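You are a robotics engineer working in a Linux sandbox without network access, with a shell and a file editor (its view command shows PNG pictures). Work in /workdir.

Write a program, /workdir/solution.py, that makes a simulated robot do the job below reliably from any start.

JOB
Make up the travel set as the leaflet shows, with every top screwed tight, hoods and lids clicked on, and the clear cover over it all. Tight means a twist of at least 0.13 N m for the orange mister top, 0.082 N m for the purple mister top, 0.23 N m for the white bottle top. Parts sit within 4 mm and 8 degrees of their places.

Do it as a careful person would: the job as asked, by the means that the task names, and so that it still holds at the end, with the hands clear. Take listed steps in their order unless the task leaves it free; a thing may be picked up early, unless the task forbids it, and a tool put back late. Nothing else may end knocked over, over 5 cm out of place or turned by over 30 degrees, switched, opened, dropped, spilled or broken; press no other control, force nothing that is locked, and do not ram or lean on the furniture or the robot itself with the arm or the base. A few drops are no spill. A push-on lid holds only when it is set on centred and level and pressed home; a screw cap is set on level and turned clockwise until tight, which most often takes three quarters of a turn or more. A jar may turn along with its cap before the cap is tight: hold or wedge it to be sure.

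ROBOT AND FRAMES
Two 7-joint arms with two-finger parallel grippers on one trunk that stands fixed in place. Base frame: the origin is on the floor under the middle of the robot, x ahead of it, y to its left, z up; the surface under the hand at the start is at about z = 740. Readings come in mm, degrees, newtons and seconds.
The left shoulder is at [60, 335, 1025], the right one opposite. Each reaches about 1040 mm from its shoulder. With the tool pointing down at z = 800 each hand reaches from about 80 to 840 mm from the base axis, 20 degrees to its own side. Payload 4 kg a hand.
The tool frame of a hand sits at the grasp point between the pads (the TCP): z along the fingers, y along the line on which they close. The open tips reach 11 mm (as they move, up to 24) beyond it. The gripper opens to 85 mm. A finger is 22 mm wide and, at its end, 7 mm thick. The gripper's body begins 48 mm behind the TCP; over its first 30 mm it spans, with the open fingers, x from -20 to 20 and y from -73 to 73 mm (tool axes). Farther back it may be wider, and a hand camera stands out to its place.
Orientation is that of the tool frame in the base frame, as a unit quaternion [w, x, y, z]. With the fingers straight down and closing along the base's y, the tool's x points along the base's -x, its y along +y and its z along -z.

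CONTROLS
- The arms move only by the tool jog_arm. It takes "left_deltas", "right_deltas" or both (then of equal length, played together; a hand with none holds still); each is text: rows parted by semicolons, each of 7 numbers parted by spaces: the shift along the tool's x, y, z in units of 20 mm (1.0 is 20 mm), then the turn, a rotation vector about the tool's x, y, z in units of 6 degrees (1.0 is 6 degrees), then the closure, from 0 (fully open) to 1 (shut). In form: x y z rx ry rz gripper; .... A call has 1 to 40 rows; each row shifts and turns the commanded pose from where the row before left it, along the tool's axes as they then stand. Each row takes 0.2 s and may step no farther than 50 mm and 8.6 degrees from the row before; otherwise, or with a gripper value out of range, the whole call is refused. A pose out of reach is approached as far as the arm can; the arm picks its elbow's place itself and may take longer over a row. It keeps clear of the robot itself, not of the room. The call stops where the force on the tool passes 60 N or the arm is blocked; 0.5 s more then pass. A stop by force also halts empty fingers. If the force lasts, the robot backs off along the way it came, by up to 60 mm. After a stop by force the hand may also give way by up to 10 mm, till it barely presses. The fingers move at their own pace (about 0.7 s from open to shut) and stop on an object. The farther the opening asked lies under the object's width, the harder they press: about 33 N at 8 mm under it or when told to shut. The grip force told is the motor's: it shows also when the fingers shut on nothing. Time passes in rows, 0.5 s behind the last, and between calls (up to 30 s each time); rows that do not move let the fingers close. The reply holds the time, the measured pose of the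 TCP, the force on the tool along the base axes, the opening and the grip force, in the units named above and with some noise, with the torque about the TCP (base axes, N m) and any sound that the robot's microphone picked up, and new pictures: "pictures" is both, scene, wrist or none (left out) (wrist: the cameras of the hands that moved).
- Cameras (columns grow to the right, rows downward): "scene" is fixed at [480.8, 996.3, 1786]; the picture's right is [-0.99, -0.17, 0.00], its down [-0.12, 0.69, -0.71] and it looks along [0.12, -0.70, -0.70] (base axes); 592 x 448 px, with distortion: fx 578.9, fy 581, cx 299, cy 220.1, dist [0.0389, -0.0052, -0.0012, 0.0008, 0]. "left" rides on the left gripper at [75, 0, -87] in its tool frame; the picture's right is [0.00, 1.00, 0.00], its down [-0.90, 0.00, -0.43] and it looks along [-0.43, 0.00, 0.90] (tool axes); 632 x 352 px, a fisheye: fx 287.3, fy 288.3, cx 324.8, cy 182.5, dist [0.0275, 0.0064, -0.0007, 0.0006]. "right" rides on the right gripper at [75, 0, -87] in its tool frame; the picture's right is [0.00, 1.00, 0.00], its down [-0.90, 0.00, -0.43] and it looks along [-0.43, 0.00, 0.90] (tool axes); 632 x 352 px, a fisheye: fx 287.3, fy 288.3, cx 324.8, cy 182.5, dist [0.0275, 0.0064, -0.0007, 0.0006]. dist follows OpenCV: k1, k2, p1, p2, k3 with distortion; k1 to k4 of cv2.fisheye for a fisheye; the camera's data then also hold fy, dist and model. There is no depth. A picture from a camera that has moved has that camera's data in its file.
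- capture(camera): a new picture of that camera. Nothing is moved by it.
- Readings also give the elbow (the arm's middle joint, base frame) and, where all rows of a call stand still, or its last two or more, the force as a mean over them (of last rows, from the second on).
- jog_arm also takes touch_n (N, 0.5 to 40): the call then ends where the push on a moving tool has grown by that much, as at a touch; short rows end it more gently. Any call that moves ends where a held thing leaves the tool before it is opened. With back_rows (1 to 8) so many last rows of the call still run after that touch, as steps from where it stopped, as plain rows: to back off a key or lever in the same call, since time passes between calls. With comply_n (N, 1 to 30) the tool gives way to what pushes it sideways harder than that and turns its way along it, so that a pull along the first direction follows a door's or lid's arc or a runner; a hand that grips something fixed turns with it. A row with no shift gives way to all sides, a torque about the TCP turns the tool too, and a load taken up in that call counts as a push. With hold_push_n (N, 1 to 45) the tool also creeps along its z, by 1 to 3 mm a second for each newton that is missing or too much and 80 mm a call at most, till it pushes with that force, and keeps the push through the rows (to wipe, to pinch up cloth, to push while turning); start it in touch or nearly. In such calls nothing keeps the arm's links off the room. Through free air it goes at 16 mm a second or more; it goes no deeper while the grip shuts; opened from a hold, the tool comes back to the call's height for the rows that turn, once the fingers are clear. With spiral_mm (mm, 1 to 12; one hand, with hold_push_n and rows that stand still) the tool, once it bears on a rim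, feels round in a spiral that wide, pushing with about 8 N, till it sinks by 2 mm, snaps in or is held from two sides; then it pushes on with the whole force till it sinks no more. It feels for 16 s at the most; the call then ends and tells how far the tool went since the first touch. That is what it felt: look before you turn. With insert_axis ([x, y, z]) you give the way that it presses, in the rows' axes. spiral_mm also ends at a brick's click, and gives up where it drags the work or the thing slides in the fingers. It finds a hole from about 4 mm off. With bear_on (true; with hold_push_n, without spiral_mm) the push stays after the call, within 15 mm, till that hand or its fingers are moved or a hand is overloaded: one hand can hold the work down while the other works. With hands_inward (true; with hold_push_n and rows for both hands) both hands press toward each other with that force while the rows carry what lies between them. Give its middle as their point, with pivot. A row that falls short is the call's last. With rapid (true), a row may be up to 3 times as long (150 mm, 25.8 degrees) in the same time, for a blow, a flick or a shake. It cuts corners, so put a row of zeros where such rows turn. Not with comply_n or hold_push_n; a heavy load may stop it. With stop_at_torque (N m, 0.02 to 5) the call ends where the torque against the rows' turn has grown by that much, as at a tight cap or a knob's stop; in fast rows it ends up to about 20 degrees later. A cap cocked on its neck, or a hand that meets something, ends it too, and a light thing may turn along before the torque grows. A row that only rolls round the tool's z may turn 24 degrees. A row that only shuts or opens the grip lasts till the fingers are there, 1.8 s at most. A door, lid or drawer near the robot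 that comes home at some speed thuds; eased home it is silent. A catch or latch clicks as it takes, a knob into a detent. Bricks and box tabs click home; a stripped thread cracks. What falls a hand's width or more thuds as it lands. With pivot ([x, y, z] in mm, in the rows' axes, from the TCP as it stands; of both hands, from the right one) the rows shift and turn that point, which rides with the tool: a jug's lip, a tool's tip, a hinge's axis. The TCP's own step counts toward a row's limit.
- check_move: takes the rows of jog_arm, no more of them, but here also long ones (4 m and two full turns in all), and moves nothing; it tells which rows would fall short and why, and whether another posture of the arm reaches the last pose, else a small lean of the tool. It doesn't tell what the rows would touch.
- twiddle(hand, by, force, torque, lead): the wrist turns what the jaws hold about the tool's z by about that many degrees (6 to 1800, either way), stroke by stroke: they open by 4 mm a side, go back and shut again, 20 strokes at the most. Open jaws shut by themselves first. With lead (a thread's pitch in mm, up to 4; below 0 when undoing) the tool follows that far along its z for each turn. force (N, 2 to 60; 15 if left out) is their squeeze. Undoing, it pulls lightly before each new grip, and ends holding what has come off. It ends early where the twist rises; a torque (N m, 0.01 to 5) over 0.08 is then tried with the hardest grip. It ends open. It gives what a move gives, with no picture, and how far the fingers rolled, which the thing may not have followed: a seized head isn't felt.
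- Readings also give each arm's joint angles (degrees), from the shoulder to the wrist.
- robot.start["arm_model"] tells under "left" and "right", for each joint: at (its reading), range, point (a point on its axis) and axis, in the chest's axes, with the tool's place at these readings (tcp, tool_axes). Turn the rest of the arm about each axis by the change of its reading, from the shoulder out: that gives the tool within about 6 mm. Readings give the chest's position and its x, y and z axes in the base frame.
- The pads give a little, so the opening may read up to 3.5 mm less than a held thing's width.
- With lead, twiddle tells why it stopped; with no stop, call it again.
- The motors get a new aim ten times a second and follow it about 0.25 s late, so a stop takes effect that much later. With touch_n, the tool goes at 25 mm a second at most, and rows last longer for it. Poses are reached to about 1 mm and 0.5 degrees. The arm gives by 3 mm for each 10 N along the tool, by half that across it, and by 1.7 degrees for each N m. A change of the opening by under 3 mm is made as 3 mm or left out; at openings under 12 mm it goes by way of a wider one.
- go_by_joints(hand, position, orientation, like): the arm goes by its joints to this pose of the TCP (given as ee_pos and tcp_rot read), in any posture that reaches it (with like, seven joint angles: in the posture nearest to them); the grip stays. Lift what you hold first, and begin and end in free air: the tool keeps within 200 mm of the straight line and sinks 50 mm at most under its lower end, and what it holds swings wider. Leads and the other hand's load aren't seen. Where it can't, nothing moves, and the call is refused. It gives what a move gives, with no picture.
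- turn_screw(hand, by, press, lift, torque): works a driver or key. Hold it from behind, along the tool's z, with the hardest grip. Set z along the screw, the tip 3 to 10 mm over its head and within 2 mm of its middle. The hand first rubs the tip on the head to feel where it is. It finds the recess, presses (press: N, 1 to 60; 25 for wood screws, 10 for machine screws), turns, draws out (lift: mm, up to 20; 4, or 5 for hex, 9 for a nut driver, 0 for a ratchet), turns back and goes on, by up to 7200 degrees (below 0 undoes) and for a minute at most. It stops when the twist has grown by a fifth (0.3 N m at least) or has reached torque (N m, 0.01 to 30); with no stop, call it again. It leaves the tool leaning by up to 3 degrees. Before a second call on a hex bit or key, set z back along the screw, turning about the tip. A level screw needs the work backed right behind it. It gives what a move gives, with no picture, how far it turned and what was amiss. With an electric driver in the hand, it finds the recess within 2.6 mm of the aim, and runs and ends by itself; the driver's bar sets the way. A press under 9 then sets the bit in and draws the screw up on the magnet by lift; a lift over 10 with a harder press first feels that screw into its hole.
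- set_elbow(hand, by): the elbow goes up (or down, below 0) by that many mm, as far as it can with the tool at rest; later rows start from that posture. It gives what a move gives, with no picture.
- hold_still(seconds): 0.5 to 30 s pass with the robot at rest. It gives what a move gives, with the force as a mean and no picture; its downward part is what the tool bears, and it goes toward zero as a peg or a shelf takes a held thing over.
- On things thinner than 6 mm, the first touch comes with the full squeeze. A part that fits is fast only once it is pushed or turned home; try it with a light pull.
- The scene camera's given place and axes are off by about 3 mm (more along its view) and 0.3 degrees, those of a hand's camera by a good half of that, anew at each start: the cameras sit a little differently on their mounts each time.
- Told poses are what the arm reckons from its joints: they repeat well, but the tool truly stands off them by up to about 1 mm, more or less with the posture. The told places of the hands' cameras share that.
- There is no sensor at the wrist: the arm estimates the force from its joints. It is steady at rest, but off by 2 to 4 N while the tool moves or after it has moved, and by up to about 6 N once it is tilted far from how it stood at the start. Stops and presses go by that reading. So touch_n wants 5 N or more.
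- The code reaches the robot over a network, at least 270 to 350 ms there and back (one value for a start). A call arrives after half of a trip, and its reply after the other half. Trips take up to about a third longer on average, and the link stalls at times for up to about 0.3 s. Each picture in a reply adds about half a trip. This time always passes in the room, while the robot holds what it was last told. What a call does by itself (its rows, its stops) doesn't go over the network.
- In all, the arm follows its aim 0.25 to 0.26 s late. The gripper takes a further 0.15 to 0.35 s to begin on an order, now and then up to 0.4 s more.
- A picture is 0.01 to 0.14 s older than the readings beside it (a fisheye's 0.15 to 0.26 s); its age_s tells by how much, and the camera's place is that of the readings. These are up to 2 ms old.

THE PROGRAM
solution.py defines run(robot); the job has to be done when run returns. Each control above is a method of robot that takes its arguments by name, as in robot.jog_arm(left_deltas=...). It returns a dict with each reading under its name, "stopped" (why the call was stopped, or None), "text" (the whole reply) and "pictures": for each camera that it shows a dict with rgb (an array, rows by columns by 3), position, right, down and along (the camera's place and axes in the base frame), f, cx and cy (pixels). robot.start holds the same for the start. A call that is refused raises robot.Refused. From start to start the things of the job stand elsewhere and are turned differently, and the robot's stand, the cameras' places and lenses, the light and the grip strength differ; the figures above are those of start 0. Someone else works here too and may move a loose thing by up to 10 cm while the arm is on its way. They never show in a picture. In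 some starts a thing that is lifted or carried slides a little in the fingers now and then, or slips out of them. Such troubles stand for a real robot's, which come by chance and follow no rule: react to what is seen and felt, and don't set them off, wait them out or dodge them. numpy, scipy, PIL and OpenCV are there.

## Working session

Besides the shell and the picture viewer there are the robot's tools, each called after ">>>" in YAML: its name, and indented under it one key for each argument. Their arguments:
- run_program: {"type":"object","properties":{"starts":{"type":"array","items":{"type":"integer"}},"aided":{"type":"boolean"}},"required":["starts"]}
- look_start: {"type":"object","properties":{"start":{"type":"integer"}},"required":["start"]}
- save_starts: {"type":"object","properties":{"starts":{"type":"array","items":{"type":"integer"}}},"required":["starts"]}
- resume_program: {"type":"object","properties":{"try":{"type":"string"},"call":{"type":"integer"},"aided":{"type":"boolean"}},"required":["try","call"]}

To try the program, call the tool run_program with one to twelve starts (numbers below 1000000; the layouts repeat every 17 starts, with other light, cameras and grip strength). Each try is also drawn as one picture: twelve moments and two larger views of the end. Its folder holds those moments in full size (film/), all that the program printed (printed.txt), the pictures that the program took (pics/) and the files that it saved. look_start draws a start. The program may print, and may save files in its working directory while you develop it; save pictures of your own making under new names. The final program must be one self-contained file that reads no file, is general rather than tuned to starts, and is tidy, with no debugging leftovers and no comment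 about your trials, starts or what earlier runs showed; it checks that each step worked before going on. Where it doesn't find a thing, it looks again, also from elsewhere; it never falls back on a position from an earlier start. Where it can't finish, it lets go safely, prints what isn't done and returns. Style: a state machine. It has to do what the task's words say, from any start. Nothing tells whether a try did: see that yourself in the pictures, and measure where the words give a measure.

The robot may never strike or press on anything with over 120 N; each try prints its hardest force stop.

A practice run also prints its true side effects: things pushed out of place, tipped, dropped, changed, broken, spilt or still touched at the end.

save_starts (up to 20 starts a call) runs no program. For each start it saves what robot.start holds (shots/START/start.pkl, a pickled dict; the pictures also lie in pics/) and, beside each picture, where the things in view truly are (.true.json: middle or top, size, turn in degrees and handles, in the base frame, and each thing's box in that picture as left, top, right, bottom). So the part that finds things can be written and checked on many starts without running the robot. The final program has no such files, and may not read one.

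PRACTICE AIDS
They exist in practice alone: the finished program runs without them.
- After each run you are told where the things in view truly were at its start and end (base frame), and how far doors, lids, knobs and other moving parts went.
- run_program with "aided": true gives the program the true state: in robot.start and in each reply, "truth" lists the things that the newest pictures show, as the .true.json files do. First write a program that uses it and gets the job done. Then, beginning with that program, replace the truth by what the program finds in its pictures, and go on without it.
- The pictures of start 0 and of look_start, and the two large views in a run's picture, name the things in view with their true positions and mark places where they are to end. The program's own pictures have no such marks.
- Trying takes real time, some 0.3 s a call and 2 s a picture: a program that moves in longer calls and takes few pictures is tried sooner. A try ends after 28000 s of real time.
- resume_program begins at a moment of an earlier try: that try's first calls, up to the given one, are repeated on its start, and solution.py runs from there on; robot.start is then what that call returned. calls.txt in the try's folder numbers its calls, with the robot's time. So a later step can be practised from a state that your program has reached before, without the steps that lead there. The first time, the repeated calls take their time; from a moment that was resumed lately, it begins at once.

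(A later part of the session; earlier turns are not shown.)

View /workdir/v/a.png

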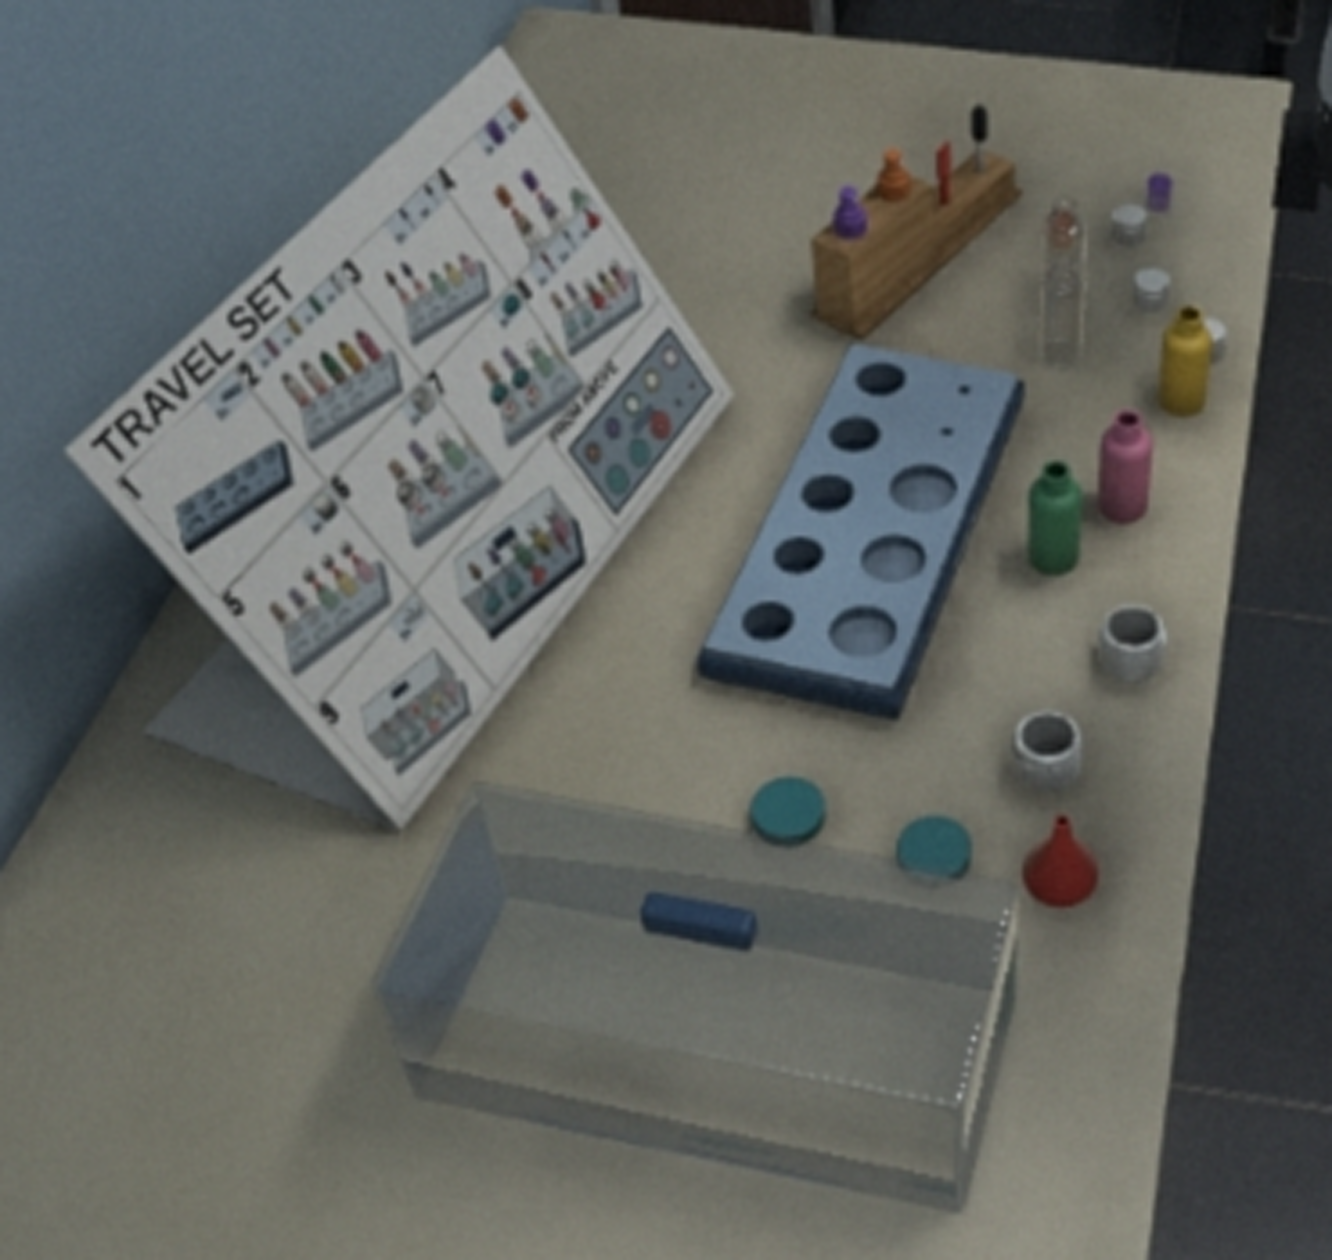

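View /workdir/v/b.png

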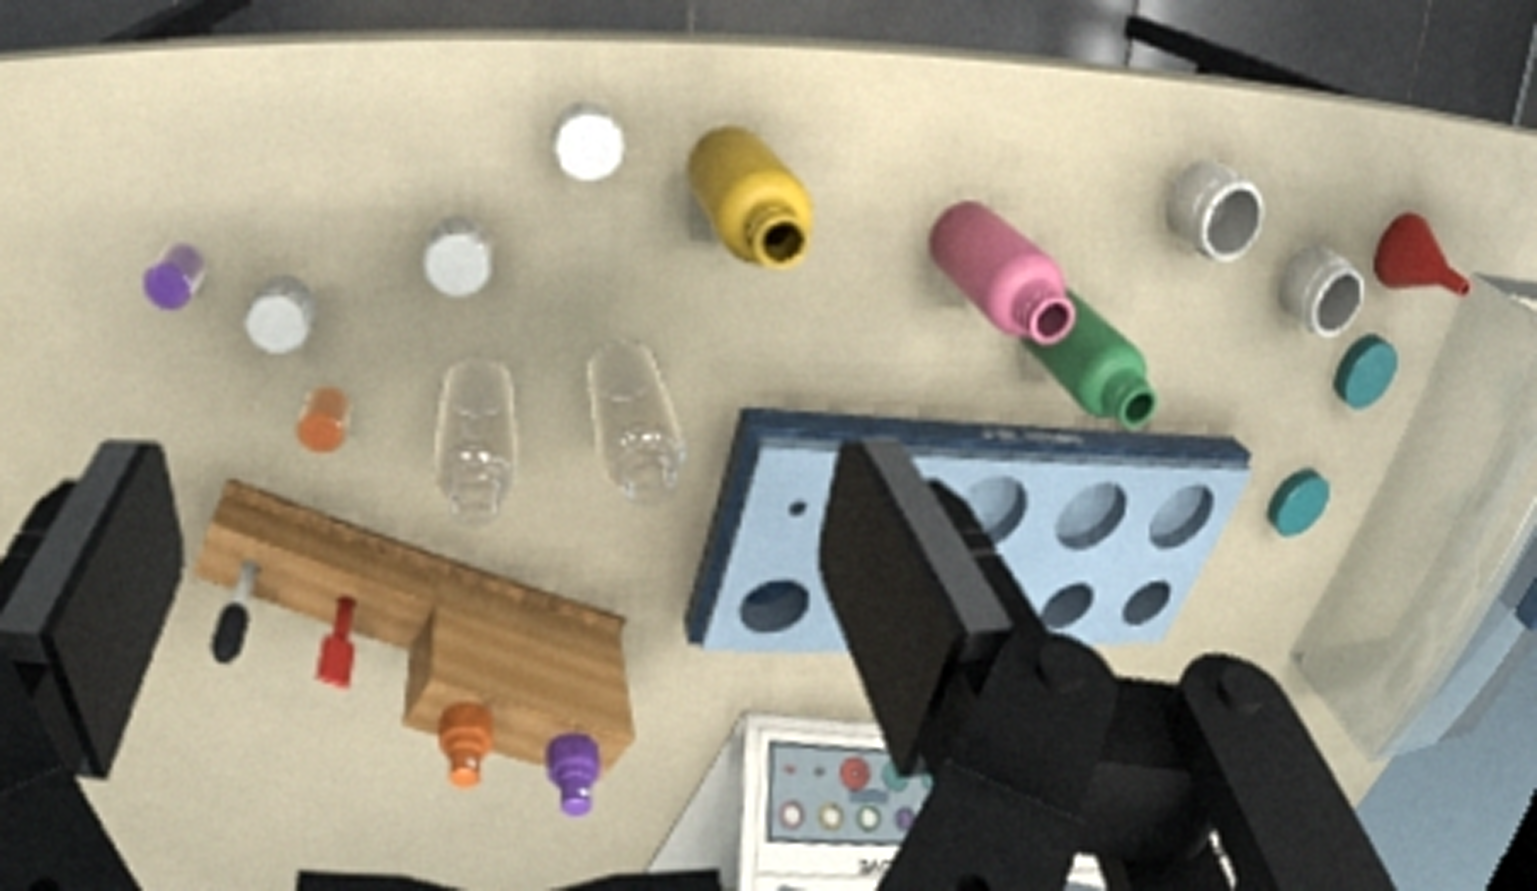

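View /workdir/v/c.png

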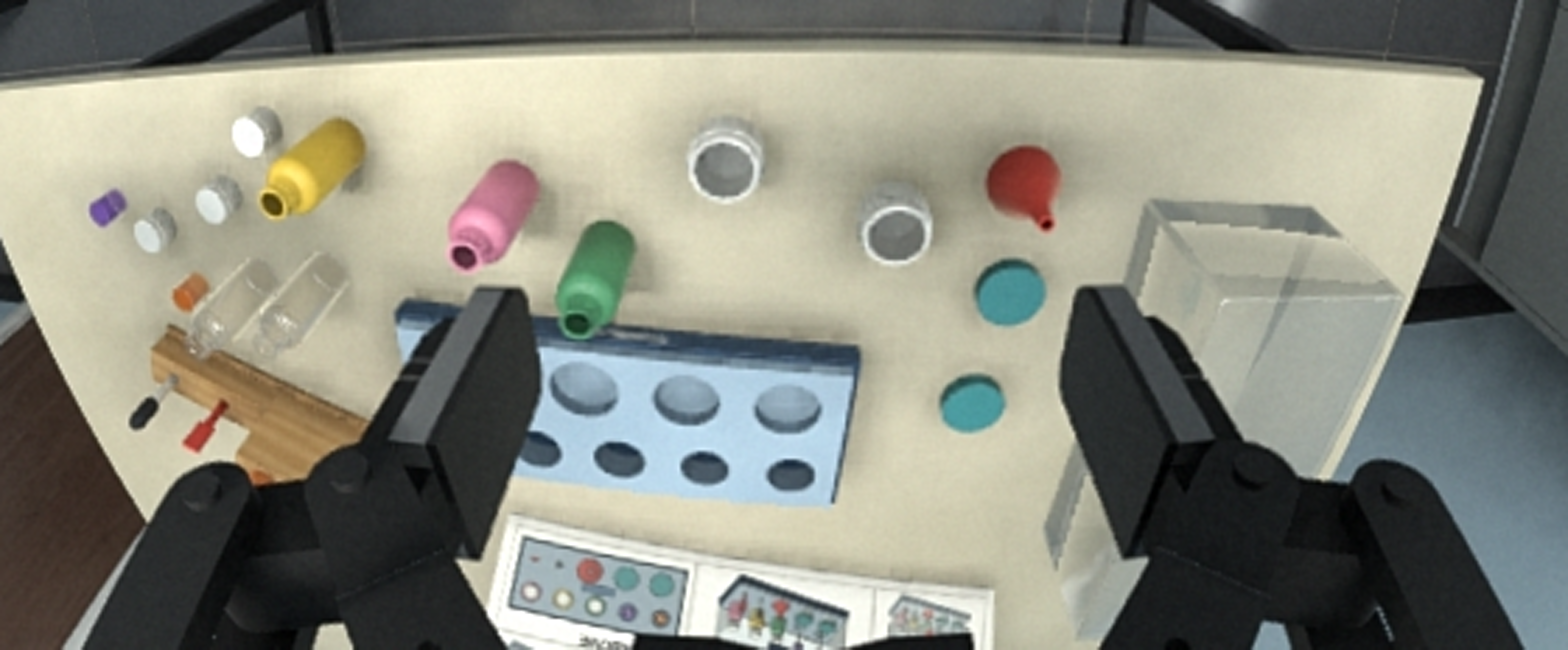

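```bash
cd /workdir; python3 -c "
import cv2, numpy as np
ims=[cv2.imread(f'shots/{i}/pics/000_scene.png') for i in range(17)]
print([i.shape for i in ims])
for k in range(3):
    s=ims[k*6:k*6+6]
    while len(s)<6: s.append(np.zeros_like(ims[0]))
    s=[cv2.resize(x,(592,448)) for x in s]
    cv2.imwrite(f'v/m{k}.png',np.vstack([np.hstack(s[:3]),np.hstack(s[3:])]))
"
python3 - <<'E'
import json,pickle
for i in range(17):
    T={}
    for c in ['scene','left','right']:
        for t in json.load(open(f'/workdir/shots/{i}/pics/000_{c}.true.json'))['things']:
            T[(t['name'],tuple(t['centre']))]=t
    d=pickle.load(open(f'/workdir/shots/{i}/start.pkl','rb'))
    print('==',i,d['left_ee_pos'],d['right_ee_pos'],d['chest position'],d['pictures']['scene']['position'],[ (p['rgb'].shape,p['f']) for p in d['pictures'].values()])
    for k,t in sorted(T.items()):
        print('   ',t['name'],t['centre'],t['size'],t['yaw'],t['foot_top_z'])
E
```

```text
[(448, 592, 3), (448, 592, 3), (448, 592, 3), (448, 592, 3), (448, 592, 3), (448, 592, 3), (448, 592, 3), (448, 592, 3), (448, 592, 3), (448, 592, 3), (448, 592, 3), (448, 592, 3), (448, 592, 3), (448, 592, 3), (448, 592, 3), (448, 592, 3), (448, 592, 3)]
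== 0 [432.2, 155.3, 1073.9] [493.0, -228.7, 1035.6] [0.2, -0.0, 1024.9] [ 480.8  996.3 1786. ] [((448, 592, 3), 578.9), ((352, 632, 3), 287.3), ((352, 632, 3), 287.3)]
    case cover [734.0, 432.0, 806.0] [310.0, 134.0, 132.0] -3.0 [740.0, 872.0]
    cream pot [543.0, 115.0, 755.0] [43.0, 43.0, 30.0] -74.0 [740.0, 770.0]
    cream pot [584.0, 211.0, 755.0] [43.0, 43.0, 30.0] -81.0 [740.0, 770.0]
    cream spatula [746.0, -301.0, 785.0] [16.0, 8.0, 78.0] -114.0 [746.0, 824.0]
    dropper [725.0, -347.0, 788.0] [14.0, 14.0, 85.0] -114.0 [746.0, 831.0]
    green squeeze bottle [606.0, 38.0, 783.0] [36.0, 36.0, 86.0] -95.0 [740.0, 826.0]
    mister bottle [632.0, -172.0, 785.0] [33.0, 33.0, 90.0] -102.0 [740.0, 830.0]
    mister bottle [641.0, -237.0, 785.0] [33.0, 33.0, 90.0] -86.0 [740.0, 830.0]
    orange mister hood [652.0, -306.0, 752.0] [22.0, 22.0, 24.0] -89.0 [740.0, 764.0]
    orange mister top [773.0, -242.0, 803.0] [24.0, 24.0, 106.0] -114.0 [750.0, 856.0]
    pink squeeze bottle [565.0, -18.0, 783.0] [36.0, 36.0, 86.0] -95.0 [740.0, 826.0]
    purple mister hood [581.0, -367.0, 752.0] [22.0, 22.0, 24.0] -70.0 [740.0, 764.0]
    purple mister top [796.0, -192.0, 803.0] [24.0, 24.0, 106.0] -114.0 [750.0, 856.0]
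    travel case [733.0, 34.0, 755.0] [312.0, 136.0, 30.0] -96.0 [740.0, 770.0]
    travel funnel [563.0, 290.0, 767.0] [46.0, 46.0, 54.0] -107.0 [740.0, 794.0]
    yellow squeeze bottle [536.0, -132.0, 783.0] [36.0, 36.0, 86.0] -110.0 [740.0, 826.0]
== 1 [416.9, 193.6, 1074.3] [480.1, -254.1, 1050.0] [-0.1, 0.0, 1024.9] [ 398.2  627.9 1640.8] [((448, 592, 3), 372.7), ((352, 632, 3), 287.3), ((352, 632, 3), 287.3)]
    case cover [675.0, 445.0, 806.0] [310.0, 134.0, 132.0] -3.0 [740.0, 872.0]
    cream pot [531.0, 207.0, 755.0] [43.0, 43.0, 30.0] -91.0 [740.0, 770.0]
    cream pot [585.0, 116.0, 755.0] [43.0, 43.0, 30.0] -109.0 [740.0, 770.0]
    cream spatula [715.0, -315.0, 785.0] [16.0, 8.0, 78.0] -94.0 [746.0, 824.0]
    dropper [712.0, -365.0, 788.0] [14.0, 14.0, 85.0] -94.0 [746.0, 831.0]
    green squeeze bottle [571.0, 35.0, 783.0] [36.0, 36.0, 86.0] -71.0 [740.0, 826.0]
    mister bottle [616.0, -243.0, 785.0] [33.0, 33.0, 90.0] -84.0 [740.0, 830.0]
    mister bottle [645.0, -159.0, 785.0] [33.0, 33.0, 90.0] -83.0 [740.0, 830.0]
    orange mister top [719.0, -250.0, 803.0] [24.0, 24.0, 106.0] -94.0 [750.0, 856.0]
    pink squeeze bottle [537.0, -49.0, 783.0] [36.0, 36.0, 86.0] -62.0 [740.0, 826.0]
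    purple mister hood [650.0, -367.0, 752.0] [22.0, 22.0, 24.0] -116.0 [740.0, 764.0]
    purple mister top [722.0, -195.0, 803.0] [24.0, 24.0, 106.0] -94.0 [750.0, 856.0]
    travel case [713.0, 46.0, 755.0] [312.0, 136.0, 30.0] -96.0 [740.0, 770.0]
    travel funnel [586.0, 323.0, 767.0] [46.0, 46.0, 54.0] -105.0 [740.0, 794.0]
    white bottle top [553.0, -199.0, 751.0] [27.0, 27.0, 22.0] -74.0 [740.0, 762.0]
    yellow squeeze bottle [578.0, -119.0, 783.0] [36.0, 36.0, 86.0] -103.0 [740.0, 826.0]
== 2 [486.1, 243.3, 1057.1] [415.6, -196.1, 1073.7] [-0.2, -0.3, 1024.5] [ 488.8 -474.2 1681.8] [((448, 592, 3), 445.1), ((352, 632, 3), 287.3), ((352, 632, 3), 287.3)]
    case cover [720.0, 443.0, 806.0] [310.0, 134.0, 132.0] 7.0 [740.0, 872.0]
    cream pot [552.0, 196.0, 755.0] [43.0, 43.0, 30.0] -84.0 [740.0, 770.0]
    cream pot [565.0, 109.0, 755.0] [43.0, 43.0, 30.0] -69.0 [740.0, 770.0]
    cream spatula [743.0, -299.0, 785.0] [16.0, 8.0, 78.0] -112.0 [746.0, 824.0]
    dropper [724.0, -345.0, 788.0] [14.0, 14.0, 85.0] -112.0 [746.0, 831.0]
    green squeeze bottle [538.0, 29.0, 783.0] [36.0, 36.0, 86.0] -101.0 [740.0, 826.0]
    mister bottle [611.0, -186.0, 785.0] [33.0, 33.0, 90.0] -87.0 [740.0, 830.0]
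    mister bottle [629.0, -254.0, 785.0] [33.0, 33.0, 90.0] -85.0 [740.0, 830.0]
    orange mister hood [569.0, -254.0, 752.0] [22.0, 22.0, 24.0] -90.0 [740.0, 764.0]
    orange mister top [767.0, -238.0, 803.0] [24.0, 24.0, 106.0] -112.0 [750.0, 856.0]
    pink squeeze bottle [557.0, -42.0, 783.0] [36.0, 36.0, 86.0] -106.0 [740.0, 826.0]
    purple mister hood [654.0, -327.0, 752.0] [22.0, 22.0, 24.0] -114.0 [740.0, 764.0]
    purple mister top [788.0, -187.0, 803.0] [24.0, 24.0, 106.0] -112.0 [750.0, 856.0]
    travel case [730.0, 35.0, 755.0] [312.0, 136.0, 30.0] -82.0 [740.0, 770.0]
    travel funnel [554.0, 273.0, 767.0] [46.0, 46.0, 54.0] -87.0 [740.0, 794.0]
    yellow squeeze bottle [557.0, -123.0, 783.0] [36.0, 36.0, 86.0] -97.0 [740.0, 826.0]
== 3 [511.6, 183.0, 1017.3] [488.1, -240.4, 1009.8] [0.0, -0.0, 1024.8] [  109.7 -1233.6  1904.1] [((448, 592, 3), 601.9), ((352, 632, 3), 287.3), ((352, 632, 3), 287.3)]
    case cover [687.0, 430.0, 806.0] [310.0, 134.0, 132.0] 4.0 [740.0, 872.0]
    cream pot [565.0, 207.0, 755.0] [43.0, 43.0, 30.0] -110.0 [740.0, 770.0]
    cream pot [586.0, 112.0, 755.0] [43.0, 43.0, 30.0] -86.0 [740.0, 770.0]
    cream spatula [781.0, -323.0, 785.0] [16.0, 8.0, 78.0] -99.0 [746.0, 824.0]
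    dropper [773.0, -372.0, 788.0] [14.0, 14.0, 85.0] -99.0 [746.0, 831.0]
    green squeeze bottle [590.0, 23.0, 783.0] [36.0, 36.0, 86.0] -90.0 [740.0, 826.0]
    mister bottle [617.0, -233.0, 785.0] [33.0, 33.0, 90.0] -125.0 [740.0, 830.0]
    mister bottle [708.0, -186.0, 785.0] [33.0, 33.0, 90.0] -92.0 [740.0, 830.0]
    orange mister hood [597.0, -318.0, 752.0] [22.0, 22.0, 24.0] -115.0 [740.0, 764.0]
    orange mister top [792.0, -259.0, 803.0] [24.0, 24.0, 106.0] -99.0 [750.0, 856.0]
    pink squeeze bottle [558.0, -54.0, 783.0] [36.0, 36.0, 86.0] -63.0 [740.0, 826.0]
    purple mister hood [556.0, -374.0, 752.0] [22.0, 22.0, 24.0] -121.0 [740.0, 764.0]
    purple mister top [800.0, -205.0, 803.0] [24.0, 24.0, 106.0] -99.0 [750.0, 856.0]
    travel case [731.0, 25.0, 755.0] [312.0, 136.0, 30.0] -87.0 [740.0, 770.0]
    travel funnel [561.0, 304.0, 767.0] [46.0, 46.0, 54.0] -74.0 [740.0, 794.0]
    yellow squeeze bottle [576.0, -127.0, 783.0] [36.0, 36.0, 86.0] -101.0 [740.0, 826.0]
== 4 [484.2, 246.3, 1066.2] [504.3, -202.8, 1003.9] [0.2, 0.1, 1024.8] [ 575.1  901.9 1395.6] [((448, 592, 3), 461.1), ((352, 632, 3), 287.3), ((352, 632, 3), 287.3)]
    case cover [741.0, 430.0, 806.0] [310.0, 134.0, 132.0] -16.0 [740.0, 872.0]
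    cream pot [550.0, 208.0, 755.0] [43.0, 43.0, 30.0] -103.0 [740.0, 770.0]
    cream pot [578.0, 137.0, 755.0] [43.0, 43.0, 30.0] -104.0 [740.0, 770.0]
    cream spatula [771.0, -318.0, 785.0] [16.0, 8.0, 78.0] -92.0 [746.0, 824.0]
    dropper [769.0, -368.0, 788.0] [14.0, 14.0, 85.0] -92.0 [746.0, 831.0]
    green squeeze bottle [543.0, 35.0, 783.0] [36.0, 36.0, 86.0] -102.0 [740.0, 826.0]
    mister bottle [625.0, -159.0, 785.0] [33.0, 33.0, 90.0] -86.0 [740.0, 830.0]
    mister bottle [680.0, -155.0, 785.0] [33.0, 33.0, 90.0] -94.0 [740.0, 830.0]
    orange mister hood [669.0, -244.0, 752.0] [22.0, 22.0, 24.0] -128.0 [740.0, 764.0]
    orange mister top [774.0, -253.0, 803.0] [24.0, 24.0, 106.0] -92.0 [750.0, 856.0]
    pink squeeze bottle [565.0, -25.0, 783.0] [36.0, 36.0, 86.0] -88.0 [740.0, 826.0]
    purple mister hood [649.0, -360.0, 752.0] [22.0, 22.0, 24.0] -116.0 [740.0, 764.0]
    purple mister top [776.0, -198.0, 803.0] [24.0, 24.0, 106.0] -92.0 [750.0, 856.0]
    travel case [721.0, 49.0, 755.0] [312.0, 136.0, 30.0] -97.0 [740.0, 770.0]
    travel funnel [551.0, 278.0, 767.0] [46.0, 46.0, 54.0] -85.0 [740.0, 794.0]
    yellow squeeze bottle [580.0, -87.0, 783.0] [36.0, 36.0, 86.0] -78.0 [740.0, 826.0]
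== 5 [483.9, 246.7, 1057.8] [408.8, -210.6, 1088.5] [0.0, 0.1, 1024.8] [ 398.1 -586.5 1576.1] [((448, 592, 3), 465.5), ((352, 632, 3), 287.3), ((352, 632, 3), 287.3)]
    case cover [667.0, 423.0, 806.0] [310.0, 134.0, 132.0] 2.0 [740.0, 872.0]
    cream pot [536.0, 197.0, 755.0] [43.0, 43.0, 30.0] -78.0 [740.0, 770.0]
    cream pot [603.0, 144.0, 755.0] [43.0, 43.0, 30.0] -105.0 [740.0, 770.0]
    cream spatula [742.0, -342.0, 785.0] [16.0, 8.0, 78.0] -79.0 [746.0, 824.0]
    dropper [751.0, -391.0, 788.0] [14.0, 14.0, 85.0] -79.0 [746.0, 831.0]
    green squeeze bottle [595.0, 80.0, 783.0] [36.0, 36.0, 86.0] -96.0 [740.0, 826.0]
    mister bottle [610.0, -110.0, 785.0] [33.0, 33.0, 90.0] -82.0 [740.0, 830.0]
    mister bottle [651.0, -228.0, 785.0] [33.0, 33.0, 90.0] -65.0 [740.0, 830.0]
    orange mister hood [566.0, -297.0, 752.0] [22.0, 22.0, 24.0] -107.0 [740.0, 764.0]
    orange mister top [729.0, -278.0, 803.0] [24.0, 24.0, 106.0] -79.0 [750.0, 856.0]
    pink squeeze bottle [569.0, -9.0, 783.0] [36.0, 36.0, 86.0] -59.0 [740.0, 826.0]
    purple mister hood [635.0, -391.0, 752.0] [22.0, 22.0, 24.0] -106.0 [740.0, 764.0]
    purple mister top [718.0, -224.0, 803.0] [24.0, 24.0, 106.0] -79.0 [750.0, 856.0]
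    travel case [729.0, 42.0, 755.0] [312.0, 136.0, 30.0] -96.0 [740.0, 770.0]
    travel funnel [567.0, 276.0, 767.0] [46.0, 46.0, 54.0] -86.0 [740.0, 794.0]
    yellow squeeze bottle [537.0, -98.0, 783.0] [36.0, 36.0, 86.0] -124.0 [740.0, 826.0]
== 6 [477.1, 260.2, 1090.0] [506.5, -196.3, 1001.7] [0.1, 0.1, 1024.6] [ 496.4 -691.  1422.2] [((448, 592, 3), 479.7), ((352, 632, 3), 287.3), ((352, 632, 3), 287.3)]
    case cover [673.0, 421.0, 806.0] [310.0, 134.0, 132.0] -11.0 [740.0, 872.0]
    cream pot [549.0, 203.0, 755.0] [43.0, 43.0, 30.0] -125.0 [740.0, 770.0]
    cream pot [581.0, 116.0, 755.0] [43.0, 43.0, 30.0] -85.0 [740.0, 770.0]
    cream spatula [726.0, -304.0, 785.0] [16.0, 8.0, 78.0] -92.0 [746.0, 824.0]
    dropper [724.0, -354.0, 788.0] [14.0, 14.0, 85.0] -92.0 [746.0, 831.0]
    green squeeze bottle [567.0, 25.0, 783.0] [36.0, 36.0, 86.0] -100.0 [740.0, 826.0]
    mister bottle [641.0, -245.0, 785.0] [33.0, 33.0, 90.0] -122.0 [740.0, 830.0]
    mister bottle [657.0, -184.0, 785.0] [33.0, 33.0, 90.0] -106.0 [740.0, 830.0]
    orange mister hood [658.0, -298.0, 752.0] [22.0, 22.0, 24.0] -79.0 [740.0, 764.0]
    orange mister top [728.0, -239.0, 803.0] [24.0, 24.0, 106.0] -92.0 [750.0, 856.0]
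    pink squeeze bottle [521.0, -55.0, 783.0] [36.0, 36.0, 86.0] -86.0 [740.0, 826.0]
    purple mister hood [542.0, -343.0, 752.0] [22.0, 22.0, 24.0] -107.0 [740.0, 764.0]
    purple mister top [730.0, -184.0, 803.0] [24.0, 24.0, 106.0] -92.0 [750.0, 856.0]
    travel case [703.0, 32.0, 755.0] [312.0, 136.0, 30.0] -85.0 [740.0, 770.0]
    travel funnel [577.0, 276.0, 767.0] [46.0, 46.0, 54.0] -83.0 [740.0, 794.0]
    yellow squeeze bottle [573.0, -126.0, 783.0] [36.0, 36.0, 86.0] -60.0 [740.0, 826.0]
== 7 [435.3, 147.7, 1080.3] [483.0, -248.8, 1043.4] [-0.0, -0.1, 1024.8] [ 492.8  666.7 1603.3] [((448, 592, 3), 438.5), ((352, 632, 3), 287.3), ((352, 632, 3), 287.3)]
    case cover [790.0, 397.0, 806.0] [310.0, 134.0, 132.0] -1.0 [740.0, 872.0]
    cream pot [531.0, 190.0, 755.0] [43.0, 43.0, 30.0] -97.0 [740.0, 770.0]
    cream pot [590.0, 100.0, 755.0] [43.0, 43.0, 30.0] -82.0 [740.0, 770.0]
    cream spatula [744.0, -290.0, 785.0] [16.0, 8.0, 78.0] -74.0 [746.0, 824.0]
    dropper [757.0, -338.0, 788.0] [14.0, 14.0, 85.0] -74.0 [746.0, 831.0]
    green squeeze bottle [598.0, 34.0, 783.0] [36.0, 36.0, 86.0] -109.0 [740.0, 826.0]
    mister bottle [609.0, -157.0, 785.0] [33.0, 33.0, 90.0] -94.0 [740.0, 830.0]
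    mister bottle [626.0, -222.0, 785.0] [33.0, 33.0, 90.0] -108.0 [740.0, 830.0]
    orange mister hood [634.0, -284.0, 752.0] [22.0, 22.0, 24.0] -100.0 [740.0, 764.0]
    orange mister top [726.0, -227.0, 803.0] [24.0, 24.0, 106.0] -74.0 [750.0, 856.0]
    pink squeeze bottle [598.0, -47.0, 783.0] [36.0, 36.0, 86.0] -108.0 [740.0, 826.0]
    purple mister hood [748.0, -397.0, 752.0] [22.0, 22.0, 24.0] -92.0 [740.0, 764.0]
    purple mister top [712.0, -174.0, 803.0] [24.0, 24.0, 106.0] -74.0 [750.0, 856.0]
    travel case [737.0, 54.0, 755.0] [312.0, 136.0, 30.0] -99.0 [740.0, 770.0]
    travel funnel [543.0, 252.0, 767.0] [46.0, 46.0, 54.0] -90.0 [740.0, 794.0]
    yellow squeeze bottle [550.0, -133.0, 783.0] [36.0, 36.0, 86.0] -98.0 [740.0, 826.0]
== 8 [424.4, 175.9, 1068.0] [518.0, -165.3, 1024.3] [-0.1, 0.1, 1024.9] [ 640.1  836.5 1412.9] [((448, 592, 3), 452.5), ((352, 632, 3), 287.3), ((352, 632, 3), 287.3)]
    case cover [743.0, 418.0, 806.0] [310.0, 134.0, 132.0] -2.0 [740.0, 872.0]
    cream pot [531.0, 113.0, 755.0] [43.0, 43.0, 30.0] -107.0 [740.0, 770.0]
    cream pot [561.0, 195.0, 755.0] [43.0, 43.0, 30.0] -93.0 [740.0, 770.0]
    cream spatula [781.0, -305.0, 785.0] [16.0, 8.0, 78.0] -115.0 [746.0, 824.0]
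    dropper [760.0, -351.0, 788.0] [14.0, 14.0, 85.0] -115.0 [746.0, 831.0]
    green squeeze bottle [562.0, 24.0, 783.0] [36.0, 36.0, 86.0] -96.0 [740.0, 826.0]
    mister bottle [640.0, -252.0, 785.0] [33.0, 33.0, 90.0] -88.0 [740.0, 830.0]
    mister bottle [674.0, -182.0, 785.0] [33.0, 33.0, 90.0] -86.0 [740.0, 830.0]
    orange mister hood [676.0, -304.0, 752.0] [22.0, 22.0, 24.0] -70.0 [740.0, 764.0]
    orange mister top [808.0, -246.0, 803.0] [24.0, 24.0, 106.0] -115.0 [750.0, 856.0]
    pink squeeze bottle [558.0, -42.0, 783.0] [36.0, 36.0, 86.0] -100.0 [740.0, 826.0]
    purple mister hood [654.0, -385.0, 752.0] [22.0, 22.0, 24.0] -98.0 [740.0, 764.0]
    purple mister top [831.0, -196.0, 803.0] [24.0, 24.0, 106.0] -115.0 [750.0, 856.0]
    travel case [673.0, 38.0, 755.0] [312.0, 136.0, 30.0] -91.0 [740.0, 770.0]
    travel funnel [542.0, 279.0, 767.0] [46.0, 46.0, 54.0] -81.0 [740.0, 794.0]
    yellow squeeze bottle [528.0, -110.0, 783.0] [36.0, 36.0, 86.0] -79.0 [740.0, 826.0]
== 9 [482.4, 250.0, 1046.4] [499.9, -212.8, 1014.8] [-0.1, -0.0, 1024.7] [ 401.8   90.6 1833.5] [((448, 592, 3), 545.2), ((352, 632, 3), 287.3), ((352, 632, 3), 287.3)]
    case cover [777.0, 405.0, 806.0] [310.0, 134.0, 132.0] 8.0 [740.0, 872.0]
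    cream pot [539.0, 109.0, 755.0] [43.0, 43.0, 30.0] -99.0 [740.0, 770.0]
    cream pot [550.0, 185.0, 755.0] [43.0, 43.0, 30.0] -72.0 [740.0, 770.0]
    cream spatula [756.0, -337.0, 785.0] [16.0, 8.0, 78.0] -80.0 [746.0, 824.0]
    dropper [764.0, -387.0, 788.0] [14.0, 14.0, 85.0] -80.0 [746.0, 831.0]
    green squeeze bottle [558.0, 48.0, 783.0] [36.0, 36.0, 86.0] -82.0 [740.0, 826.0]
    mister bottle [616.0, -245.0, 785.0] [33.0, 33.0, 90.0] -86.0 [740.0, 830.0]
    mister bottle [646.0, -170.0, 785.0] [33.0, 33.0, 90.0] -99.0 [740.0, 830.0]
    orange mister hood [661.0, -281.0, 752.0] [22.0, 22.0, 24.0] -84.0 [740.0, 764.0]
    orange mister top [745.0, -273.0, 803.0] [24.0, 24.0, 106.0] -80.0 [750.0, 856.0]
    pink squeeze bottle [559.0, -31.0, 783.0] [36.0, 36.0, 86.0] -91.0 [740.0, 826.0]
    purple mister hood [645.0, -357.0, 752.0] [22.0, 22.0, 24.0] -89.0 [740.0, 764.0]
    purple mister top [735.0, -219.0, 803.0] [24.0, 24.0, 106.0] -80.0 [750.0, 856.0]
    travel case [668.0, 26.0, 755.0] [312.0, 136.0, 30.0] -91.0 [740.0, 770.0]
    travel funnel [565.0, 286.0, 767.0] [46.0, 46.0, 54.0] -87.0 [740.0, 794.0]
    yellow squeeze bottle [532.0, -99.0, 783.0] [36.0, 36.0, 86.0] -85.0 [740.0, 826.0]
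== 10 [479.9, 255.4, 1057.0] [485.4, -243.8, 1030.2] [0.1, 0.0, 1024.7] [ 598.7  709.5 1612.8] [((448, 592, 3), 390.9), ((352, 632, 3), 287.3), ((352, 632, 3), 287.3)]
    case cover [701.0, 440.0, 806.0] [310.0, 134.0, 132.0] 2.0 [740.0, 872.0]
    cream pot [538.0, 190.0, 755.0] [43.0, 43.0, 30.0] -87.0 [740.0, 770.0]
    cream pot [560.0, 112.0, 755.0] [43.0, 43.0, 30.0] -85.0 [740.0, 770.0]
    cream spatula [806.0, -289.0, 785.0] [16.0, 8.0, 78.0] -59.0 [746.0, 824.0]
    dropper [832.0, -332.0, 788.0] [14.0, 14.0, 85.0] -59.0 [746.0, 831.0]
    green squeeze bottle [530.0, 40.0, 783.0] [36.0, 36.0, 86.0] -91.0 [740.0, 826.0]
    mister bottle [626.0, -175.0, 785.0] [33.0, 33.0, 90.0] -73.0 [740.0, 830.0]
    mister bottle [632.0, -254.0, 785.0] [33.0, 33.0, 90.0] -110.0 [740.0, 830.0]
    orange mister hood [607.0, -306.0, 752.0] [22.0, 22.0, 24.0] -115.0 [740.0, 764.0]
    orange mister top [773.0, -234.0, 803.0] [24.0, 24.0, 106.0] -59.0 [750.0, 856.0]
    pink squeeze bottle [562.0, -36.0, 783.0] [36.0, 36.0, 86.0] -100.0 [740.0, 826.0]
    purple mister hood [609.0, -348.0, 752.0] [22.0, 22.0, 24.0] -91.0 [740.0, 764.0]
    purple mister top [745.0, -186.0, 803.0] [24.0, 24.0, 106.0] -59.0 [750.0, 856.0]
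    travel case [708.0, 54.0, 755.0] [312.0, 136.0, 30.0] -77.0 [740.0, 770.0]
    travel funnel [583.0, 296.0, 767.0] [46.0, 46.0, 54.0] -92.0 [740.0, 794.0]
    yellow squeeze bottle [537.0, -133.0, 783.0] [36.0, 36.0, 86.0] -80.0 [740.0, 826.0]
== 11 [508.7, 191.4, 1011.8] [491.3, -232.7, 1008.1] [0.0, -0.0, 1024.7] [ 612.2 -726.4 1465.1] [((448, 592, 3), 467.5), ((352, 632, 3), 287.3), ((352, 632, 3), 287.3)]
    case cover [741.0, 446.0, 806.0] [310.0, 134.0, 132.0] -6.0 [740.0, 872.0]
    cream pot [556.0, 213.0, 755.0] [43.0, 43.0, 30.0] -97.0 [740.0, 770.0]
    cream pot [576.0, 137.0, 755.0] [43.0, 43.0, 30.0] -104.0 [740.0, 770.0]
    cream spatula [747.0, -298.0, 785.0] [16.0, 8.0, 78.0] -95.0 [746.0, 824.0]
    dropper [743.0, -348.0, 788.0] [14.0, 14.0, 85.0] -95.0 [746.0, 831.0]
    green squeeze bottle [612.0, 65.0, 783.0] [36.0, 36.0, 86.0] -89.0 [740.0, 826.0]
    mister bottle [676.0, -160.0, 785.0] [33.0, 33.0, 90.0] -80.0 [740.0, 830.0]
    mister bottle [684.0, -258.0, 785.0] [33.0, 33.0, 90.0] -89.0 [740.0, 830.0]
    orange mister hood [555.0, -205.0, 752.0] [22.0, 22.0, 24.0] -110.0 [740.0, 764.0]
    orange mister top [753.0, -233.0, 803.0] [24.0, 24.0, 106.0] -95.0 [750.0, 856.0]
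    pink squeeze bottle [610.0, -36.0, 783.0] [36.0, 36.0, 86.0] -120.0 [740.0, 826.0]
    purple mister hood [683.0, -395.0, 752.0] [22.0, 22.0, 24.0] -54.0 [740.0, 764.0]
    purple mister top [757.0, -179.0, 803.0] [24.0, 24.0, 106.0] -95.0 [750.0, 856.0]
    travel case [730.0, 60.0, 755.0] [312.0, 136.0, 30.0] -92.0 [740.0, 770.0]
    travel funnel [550.0, 279.0, 767.0] [46.0, 46.0, 54.0] -83.0 [740.0, 794.0]
    yellow squeeze bottle [566.0, -129.0, 783.0] [36.0, 36.0, 86.0] -84.0 [740.0, 826.0]
== 12 [435.0, 149.6, 1050.7] [498.6, -216.5, 1055.4] [0.2, -0.0, 1024.9] [ 232.8  807.2 1372.5] [((448, 592, 3), 483.0), ((352, 632, 3), 287.3), ((352, 632, 3), 287.3)]
    case cover [668.0, 426.0, 806.0] [310.0, 134.0, 132.0] -6.0 [740.0, 872.0]
    cream pot [560.0, 212.0, 755.0] [43.0, 43.0, 30.0] -102.0 [740.0, 770.0]
    cream pot [600.0, 125.0, 755.0] [43.0, 43.0, 30.0] -58.0 [740.0, 770.0]
    cream spatula [755.0, -335.0, 785.0] [16.0, 8.0, 78.0] -106.0 [746.0, 824.0]
    dropper [741.0, -383.0, 788.0] [14.0, 14.0, 85.0] -106.0 [746.0, 831.0]
    green squeeze bottle [612.0, 36.0, 783.0] [36.0, 36.0, 86.0] -84.0 [740.0, 826.0]
    mister bottle [606.0, -211.0, 785.0] [33.0, 33.0, 90.0] -88.0 [740.0, 830.0]
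    mister bottle [741.0, -138.0, 785.0] [33.0, 33.0, 90.0] -103.0 [740.0, 830.0]
    orange mister hood [678.0, -291.0, 752.0] [22.0, 22.0, 24.0] -77.0 [740.0, 764.0]
    orange mister top [773.0, -273.0, 803.0] [24.0, 24.0, 106.0] -106.0 [750.0, 856.0]
    pink squeeze bottle [601.0, -49.0, 783.0] [36.0, 36.0, 86.0] -102.0 [740.0, 826.0]
    purple mister hood [653.0, -337.0, 752.0] [22.0, 22.0, 24.0] -117.0 [740.0, 764.0]
    purple mister top [788.0, -220.0, 803.0] [24.0, 24.0, 106.0] -106.0 [750.0, 856.0]
    travel case [722.0, 63.0, 755.0] [312.0, 136.0, 30.0] -92.0 [740.0, 770.0]
    travel funnel [531.0, 300.0, 767.0] [46.0, 46.0, 54.0] -89.0 [740.0, 794.0]
    yellow squeeze bottle [542.0, -94.0, 783.0] [36.0, 36.0, 86.0] -107.0 [740.0, 826.0]
== 13 [511.0, 185.1, 1025.2] [426.8, -171.7, 1076.7] [0.0, 0.0, 1024.9] [ 440.7 -534.3 1625.8] [((448, 592, 3), 466.4), ((352, 632, 3), 287.3), ((352, 632, 3), 287.3)]
    case cover [742.0, 388.0, 806.0] [310.0, 134.0, 132.0] 1.0 [740.0, 872.0]
    cream pot [528.0, 113.0, 755.0] [43.0, 43.0, 30.0] -87.0 [740.0, 770.0]
    cream pot [544.0, 194.0, 755.0] [43.0, 43.0, 30.0] -95.0 [740.0, 770.0]
    cream spatula [755.0, -328.0, 785.0] [16.0, 8.0, 78.0] -69.0 [746.0, 824.0]
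    dropper [773.0, -374.0, 788.0] [14.0, 14.0, 85.0] -69.0 [746.0, 831.0]
    green squeeze bottle [561.0, 42.0, 783.0] [36.0, 36.0, 86.0] -89.0 [740.0, 826.0]
    mister bottle [642.0, -174.0, 785.0] [33.0, 33.0, 90.0] -86.0 [740.0, 830.0]
    mister bottle [643.0, -240.0, 785.0] [33.0, 33.0, 90.0] -93.0 [740.0, 830.0]
    orange mister hood [626.0, -296.0, 752.0] [22.0, 22.0, 24.0] -97.0 [740.0, 764.0]
    orange mister top [731.0, -267.0, 803.0] [24.0, 24.0, 106.0] -69.0 [750.0, 856.0]
    pink squeeze bottle [563.0, -44.0, 783.0] [36.0, 36.0, 86.0] -80.0 [740.0, 826.0]
    purple mister hood [562.0, -390.0, 752.0] [22.0, 22.0, 24.0] -84.0 [740.0, 764.0]
    purple mister top [712.0, -216.0, 803.0] [24.0, 24.0, 106.0] -69.0 [750.0, 856.0]
    travel case [710.0, 42.0, 755.0] [312.0, 136.0, 30.0] -75.0 [740.0, 770.0]
    travel funnel [535.0, 274.0, 767.0] [46.0, 46.0, 54.0] -75.0 [740.0, 794.0]
    yellow squeeze bottle [543.0, -118.0, 783.0] [36.0, 36.0, 86.0] -118.0 [740.0, 826.0]
== 14 [489.5, 236.7, 1022.4] [433.0, -155.4, 1093.1] [-0.1, 0.0, 1024.8] [ 649.4  730.9 1579.7] [((448, 592, 3), 412.1), ((352, 632, 3), 287.3), ((352, 632, 3), 287.3)]
    case cover [673.0, 409.0, 806.0] [310.0, 134.0, 132.0] -4.0 [740.0, 872.0]
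    cream pot [543.0, 127.0, 755.0] [43.0, 43.0, 30.0] -95.0 [740.0, 770.0]
    cream pot [565.0, 208.0, 755.0] [43.0, 43.0, 30.0] -96.0 [740.0, 770.0]
    cream spatula [825.0, -311.0, 785.0] [16.0, 8.0, 78.0] -104.0 [746.0, 824.0]
    dropper [813.0, -360.0, 788.0] [14.0, 14.0, 85.0] -104.0 [746.0, 831.0]
    green squeeze bottle [565.0, 64.0, 783.0] [36.0, 36.0, 86.0] -92.0 [740.0, 826.0]
    mister bottle [649.0, -171.0, 785.0] [33.0, 33.0, 90.0] -71.0 [740.0, 830.0]
    mister bottle [723.0, -252.0, 785.0] [33.0, 33.0, 90.0] -100.0 [740.0, 830.0]
    orange mister hood [607.0, -297.0, 752.0] [22.0, 22.0, 24.0] -89.0 [740.0, 764.0]
    orange mister top [842.0, -248.0, 803.0] [24.0, 24.0, 106.0] -104.0 [750.0, 856.0]
    pink squeeze bottle [563.0, -8.0, 783.0] [36.0, 36.0, 86.0] -78.0 [740.0, 826.0]
    purple mister hood [749.0, -395.0, 752.0] [22.0, 22.0, 24.0] -64.0 [740.0, 764.0]
    purple mister top [855.0, -195.0, 803.0] [24.0, 24.0, 106.0] -104.0 [750.0, 856.0]
    travel case [681.0, 53.0, 755.0] [312.0, 136.0, 30.0] -89.0 [740.0, 770.0]
    travel funnel [549.0, 277.0, 767.0] [46.0, 46.0, 54.0] -83.0 [740.0, 794.0]
    yellow squeeze bottle [522.0, -127.0, 783.0] [36.0, 36.0, 86.0] -94.0 [740.0, 826.0]
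== 15 [500.9, 210.9, 1041.9] [511.1, -183.7, 1030.3] [0.1, 0.2, 1024.7] [  21.  -909.6 1532.4] [((448, 592, 3), 601.9), ((352, 632, 3), 287.3), ((352, 632, 3), 287.3)]
    case cover [713.0, 425.0, 806.0] [310.0, 134.0, 132.0] 3.0 [740.0, 872.0]
    cream pot [598.0, 182.0, 755.0] [43.0, 43.0, 30.0] -83.0 [740.0, 770.0]
    cream pot [610.0, 108.0, 755.0] [43.0, 43.0, 30.0] -94.0 [740.0, 770.0]
    cream spatula [736.0, -335.0, 785.0] [16.0, 8.0, 78.0] -119.0 [746.0, 824.0]
    dropper [712.0, -379.0, 788.0] [14.0, 14.0, 85.0] -119.0 [746.0, 831.0]
    green squeeze bottle [549.0, 34.0, 783.0] [36.0, 36.0, 86.0] -94.0 [740.0, 826.0]
    mister bottle [621.0, -185.0, 785.0] [33.0, 33.0, 90.0] -86.0 [740.0, 830.0]
    mister bottle [638.0, -258.0, 785.0] [33.0, 33.0, 90.0] -89.0 [740.0, 830.0]
    orange mister hood [578.0, -293.0, 752.0] [22.0, 22.0, 24.0] -89.0 [740.0, 764.0]
    orange mister top [767.0, -278.0, 803.0] [24.0, 24.0, 106.0] -119.0 [750.0, 856.0]
    pink squeeze bottle [620.0, 11.0, 783.0] [36.0, 36.0, 86.0] -100.0 [740.0, 826.0]
    purple mister hood [560.0, -378.0, 752.0] [22.0, 22.0, 24.0] -83.0 [740.0, 764.0]
    purple mister top [793.0, -230.0, 803.0] [24.0, 24.0, 106.0] -119.0 [750.0, 856.0]
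    travel case [733.0, 24.0, 755.0] [312.0, 136.0, 30.0] -91.0 [740.0, 770.0]
    travel funnel [545.0, 265.0, 767.0] [46.0, 46.0, 54.0] -128.0 [740.0, 794.0]
    yellow squeeze bottle [557.0, -133.0, 783.0] [36.0, 36.0, 86.0] -55.0 [740.0, 826.0]
== 16 [499.2, 215.3, 1042.9] [485.9, -245.0, 1066.8] [-0.1, -0.1, 1024.8] [ 617.7  764.2 1551.1] [((448, 592, 3), 412.3), ((352, 632, 3), 287.3), ((352, 632, 3), 287.3)]
    case cover [698.0, 420.0, 806.0] [310.0, 134.0, 132.0] 1.0 [740.0, 872.0]
    cream pot [548.0, 188.0, 755.0] [43.0, 43.0, 30.0] -74.0 [740.0, 770.0]
    cream pot [557.0, 112.0, 755.0] [43.0, 43.0, 30.0] -111.0 [740.0, 770.0]
    cream spatula [783.0, -335.0, 785.0] [16.0, 8.0, 78.0] -62.0 [746.0, 824.0]
    dropper [806.0, -379.0, 788.0] [14.0, 14.0, 85.0] -62.0 [746.0, 831.0]
    green squeeze bottle [551.0, 42.0, 783.0] [36.0, 36.0, 86.0] -109.0 [740.0, 826.0]
    mister bottle [654.0, -216.0, 785.0] [33.0, 33.0, 90.0] -80.0 [740.0, 830.0]
    mister bottle [659.0, -161.0, 785.0] [33.0, 33.0, 90.0] -85.0 [740.0, 830.0]
    orange mister hood [647.0, -272.0, 752.0] [22.0, 22.0, 24.0] -108.0 [740.0, 764.0]
    orange mister top [752.0, -277.0, 803.0] [24.0, 24.0, 106.0] -62.0 [750.0, 856.0]
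    pink squeeze bottle [526.0, -30.0, 783.0] [36.0, 36.0, 86.0] -77.0 [740.0, 826.0]
    purple mister hood [646.0, -333.0, 752.0] [22.0, 22.0, 24.0] -96.0 [740.0, 764.0]
    purple mister top [726.0, -229.0, 803.0] [24.0, 24.0, 106.0] -62.0 [750.0, 856.0]
    travel case [723.0, 38.0, 755.0] [312.0, 136.0, 30.0] -86.0 [740.0, 770.0]
    travel funnel [548.0, 297.0, 767.0] [46.0, 46.0, 54.0] -77.0 [740.0, 794.0]
    yellow squeeze bottle [552.0, -118.0, 783.0] [36.0, 36.0, 86.0] -111.0 [740.0, 826.0]
```

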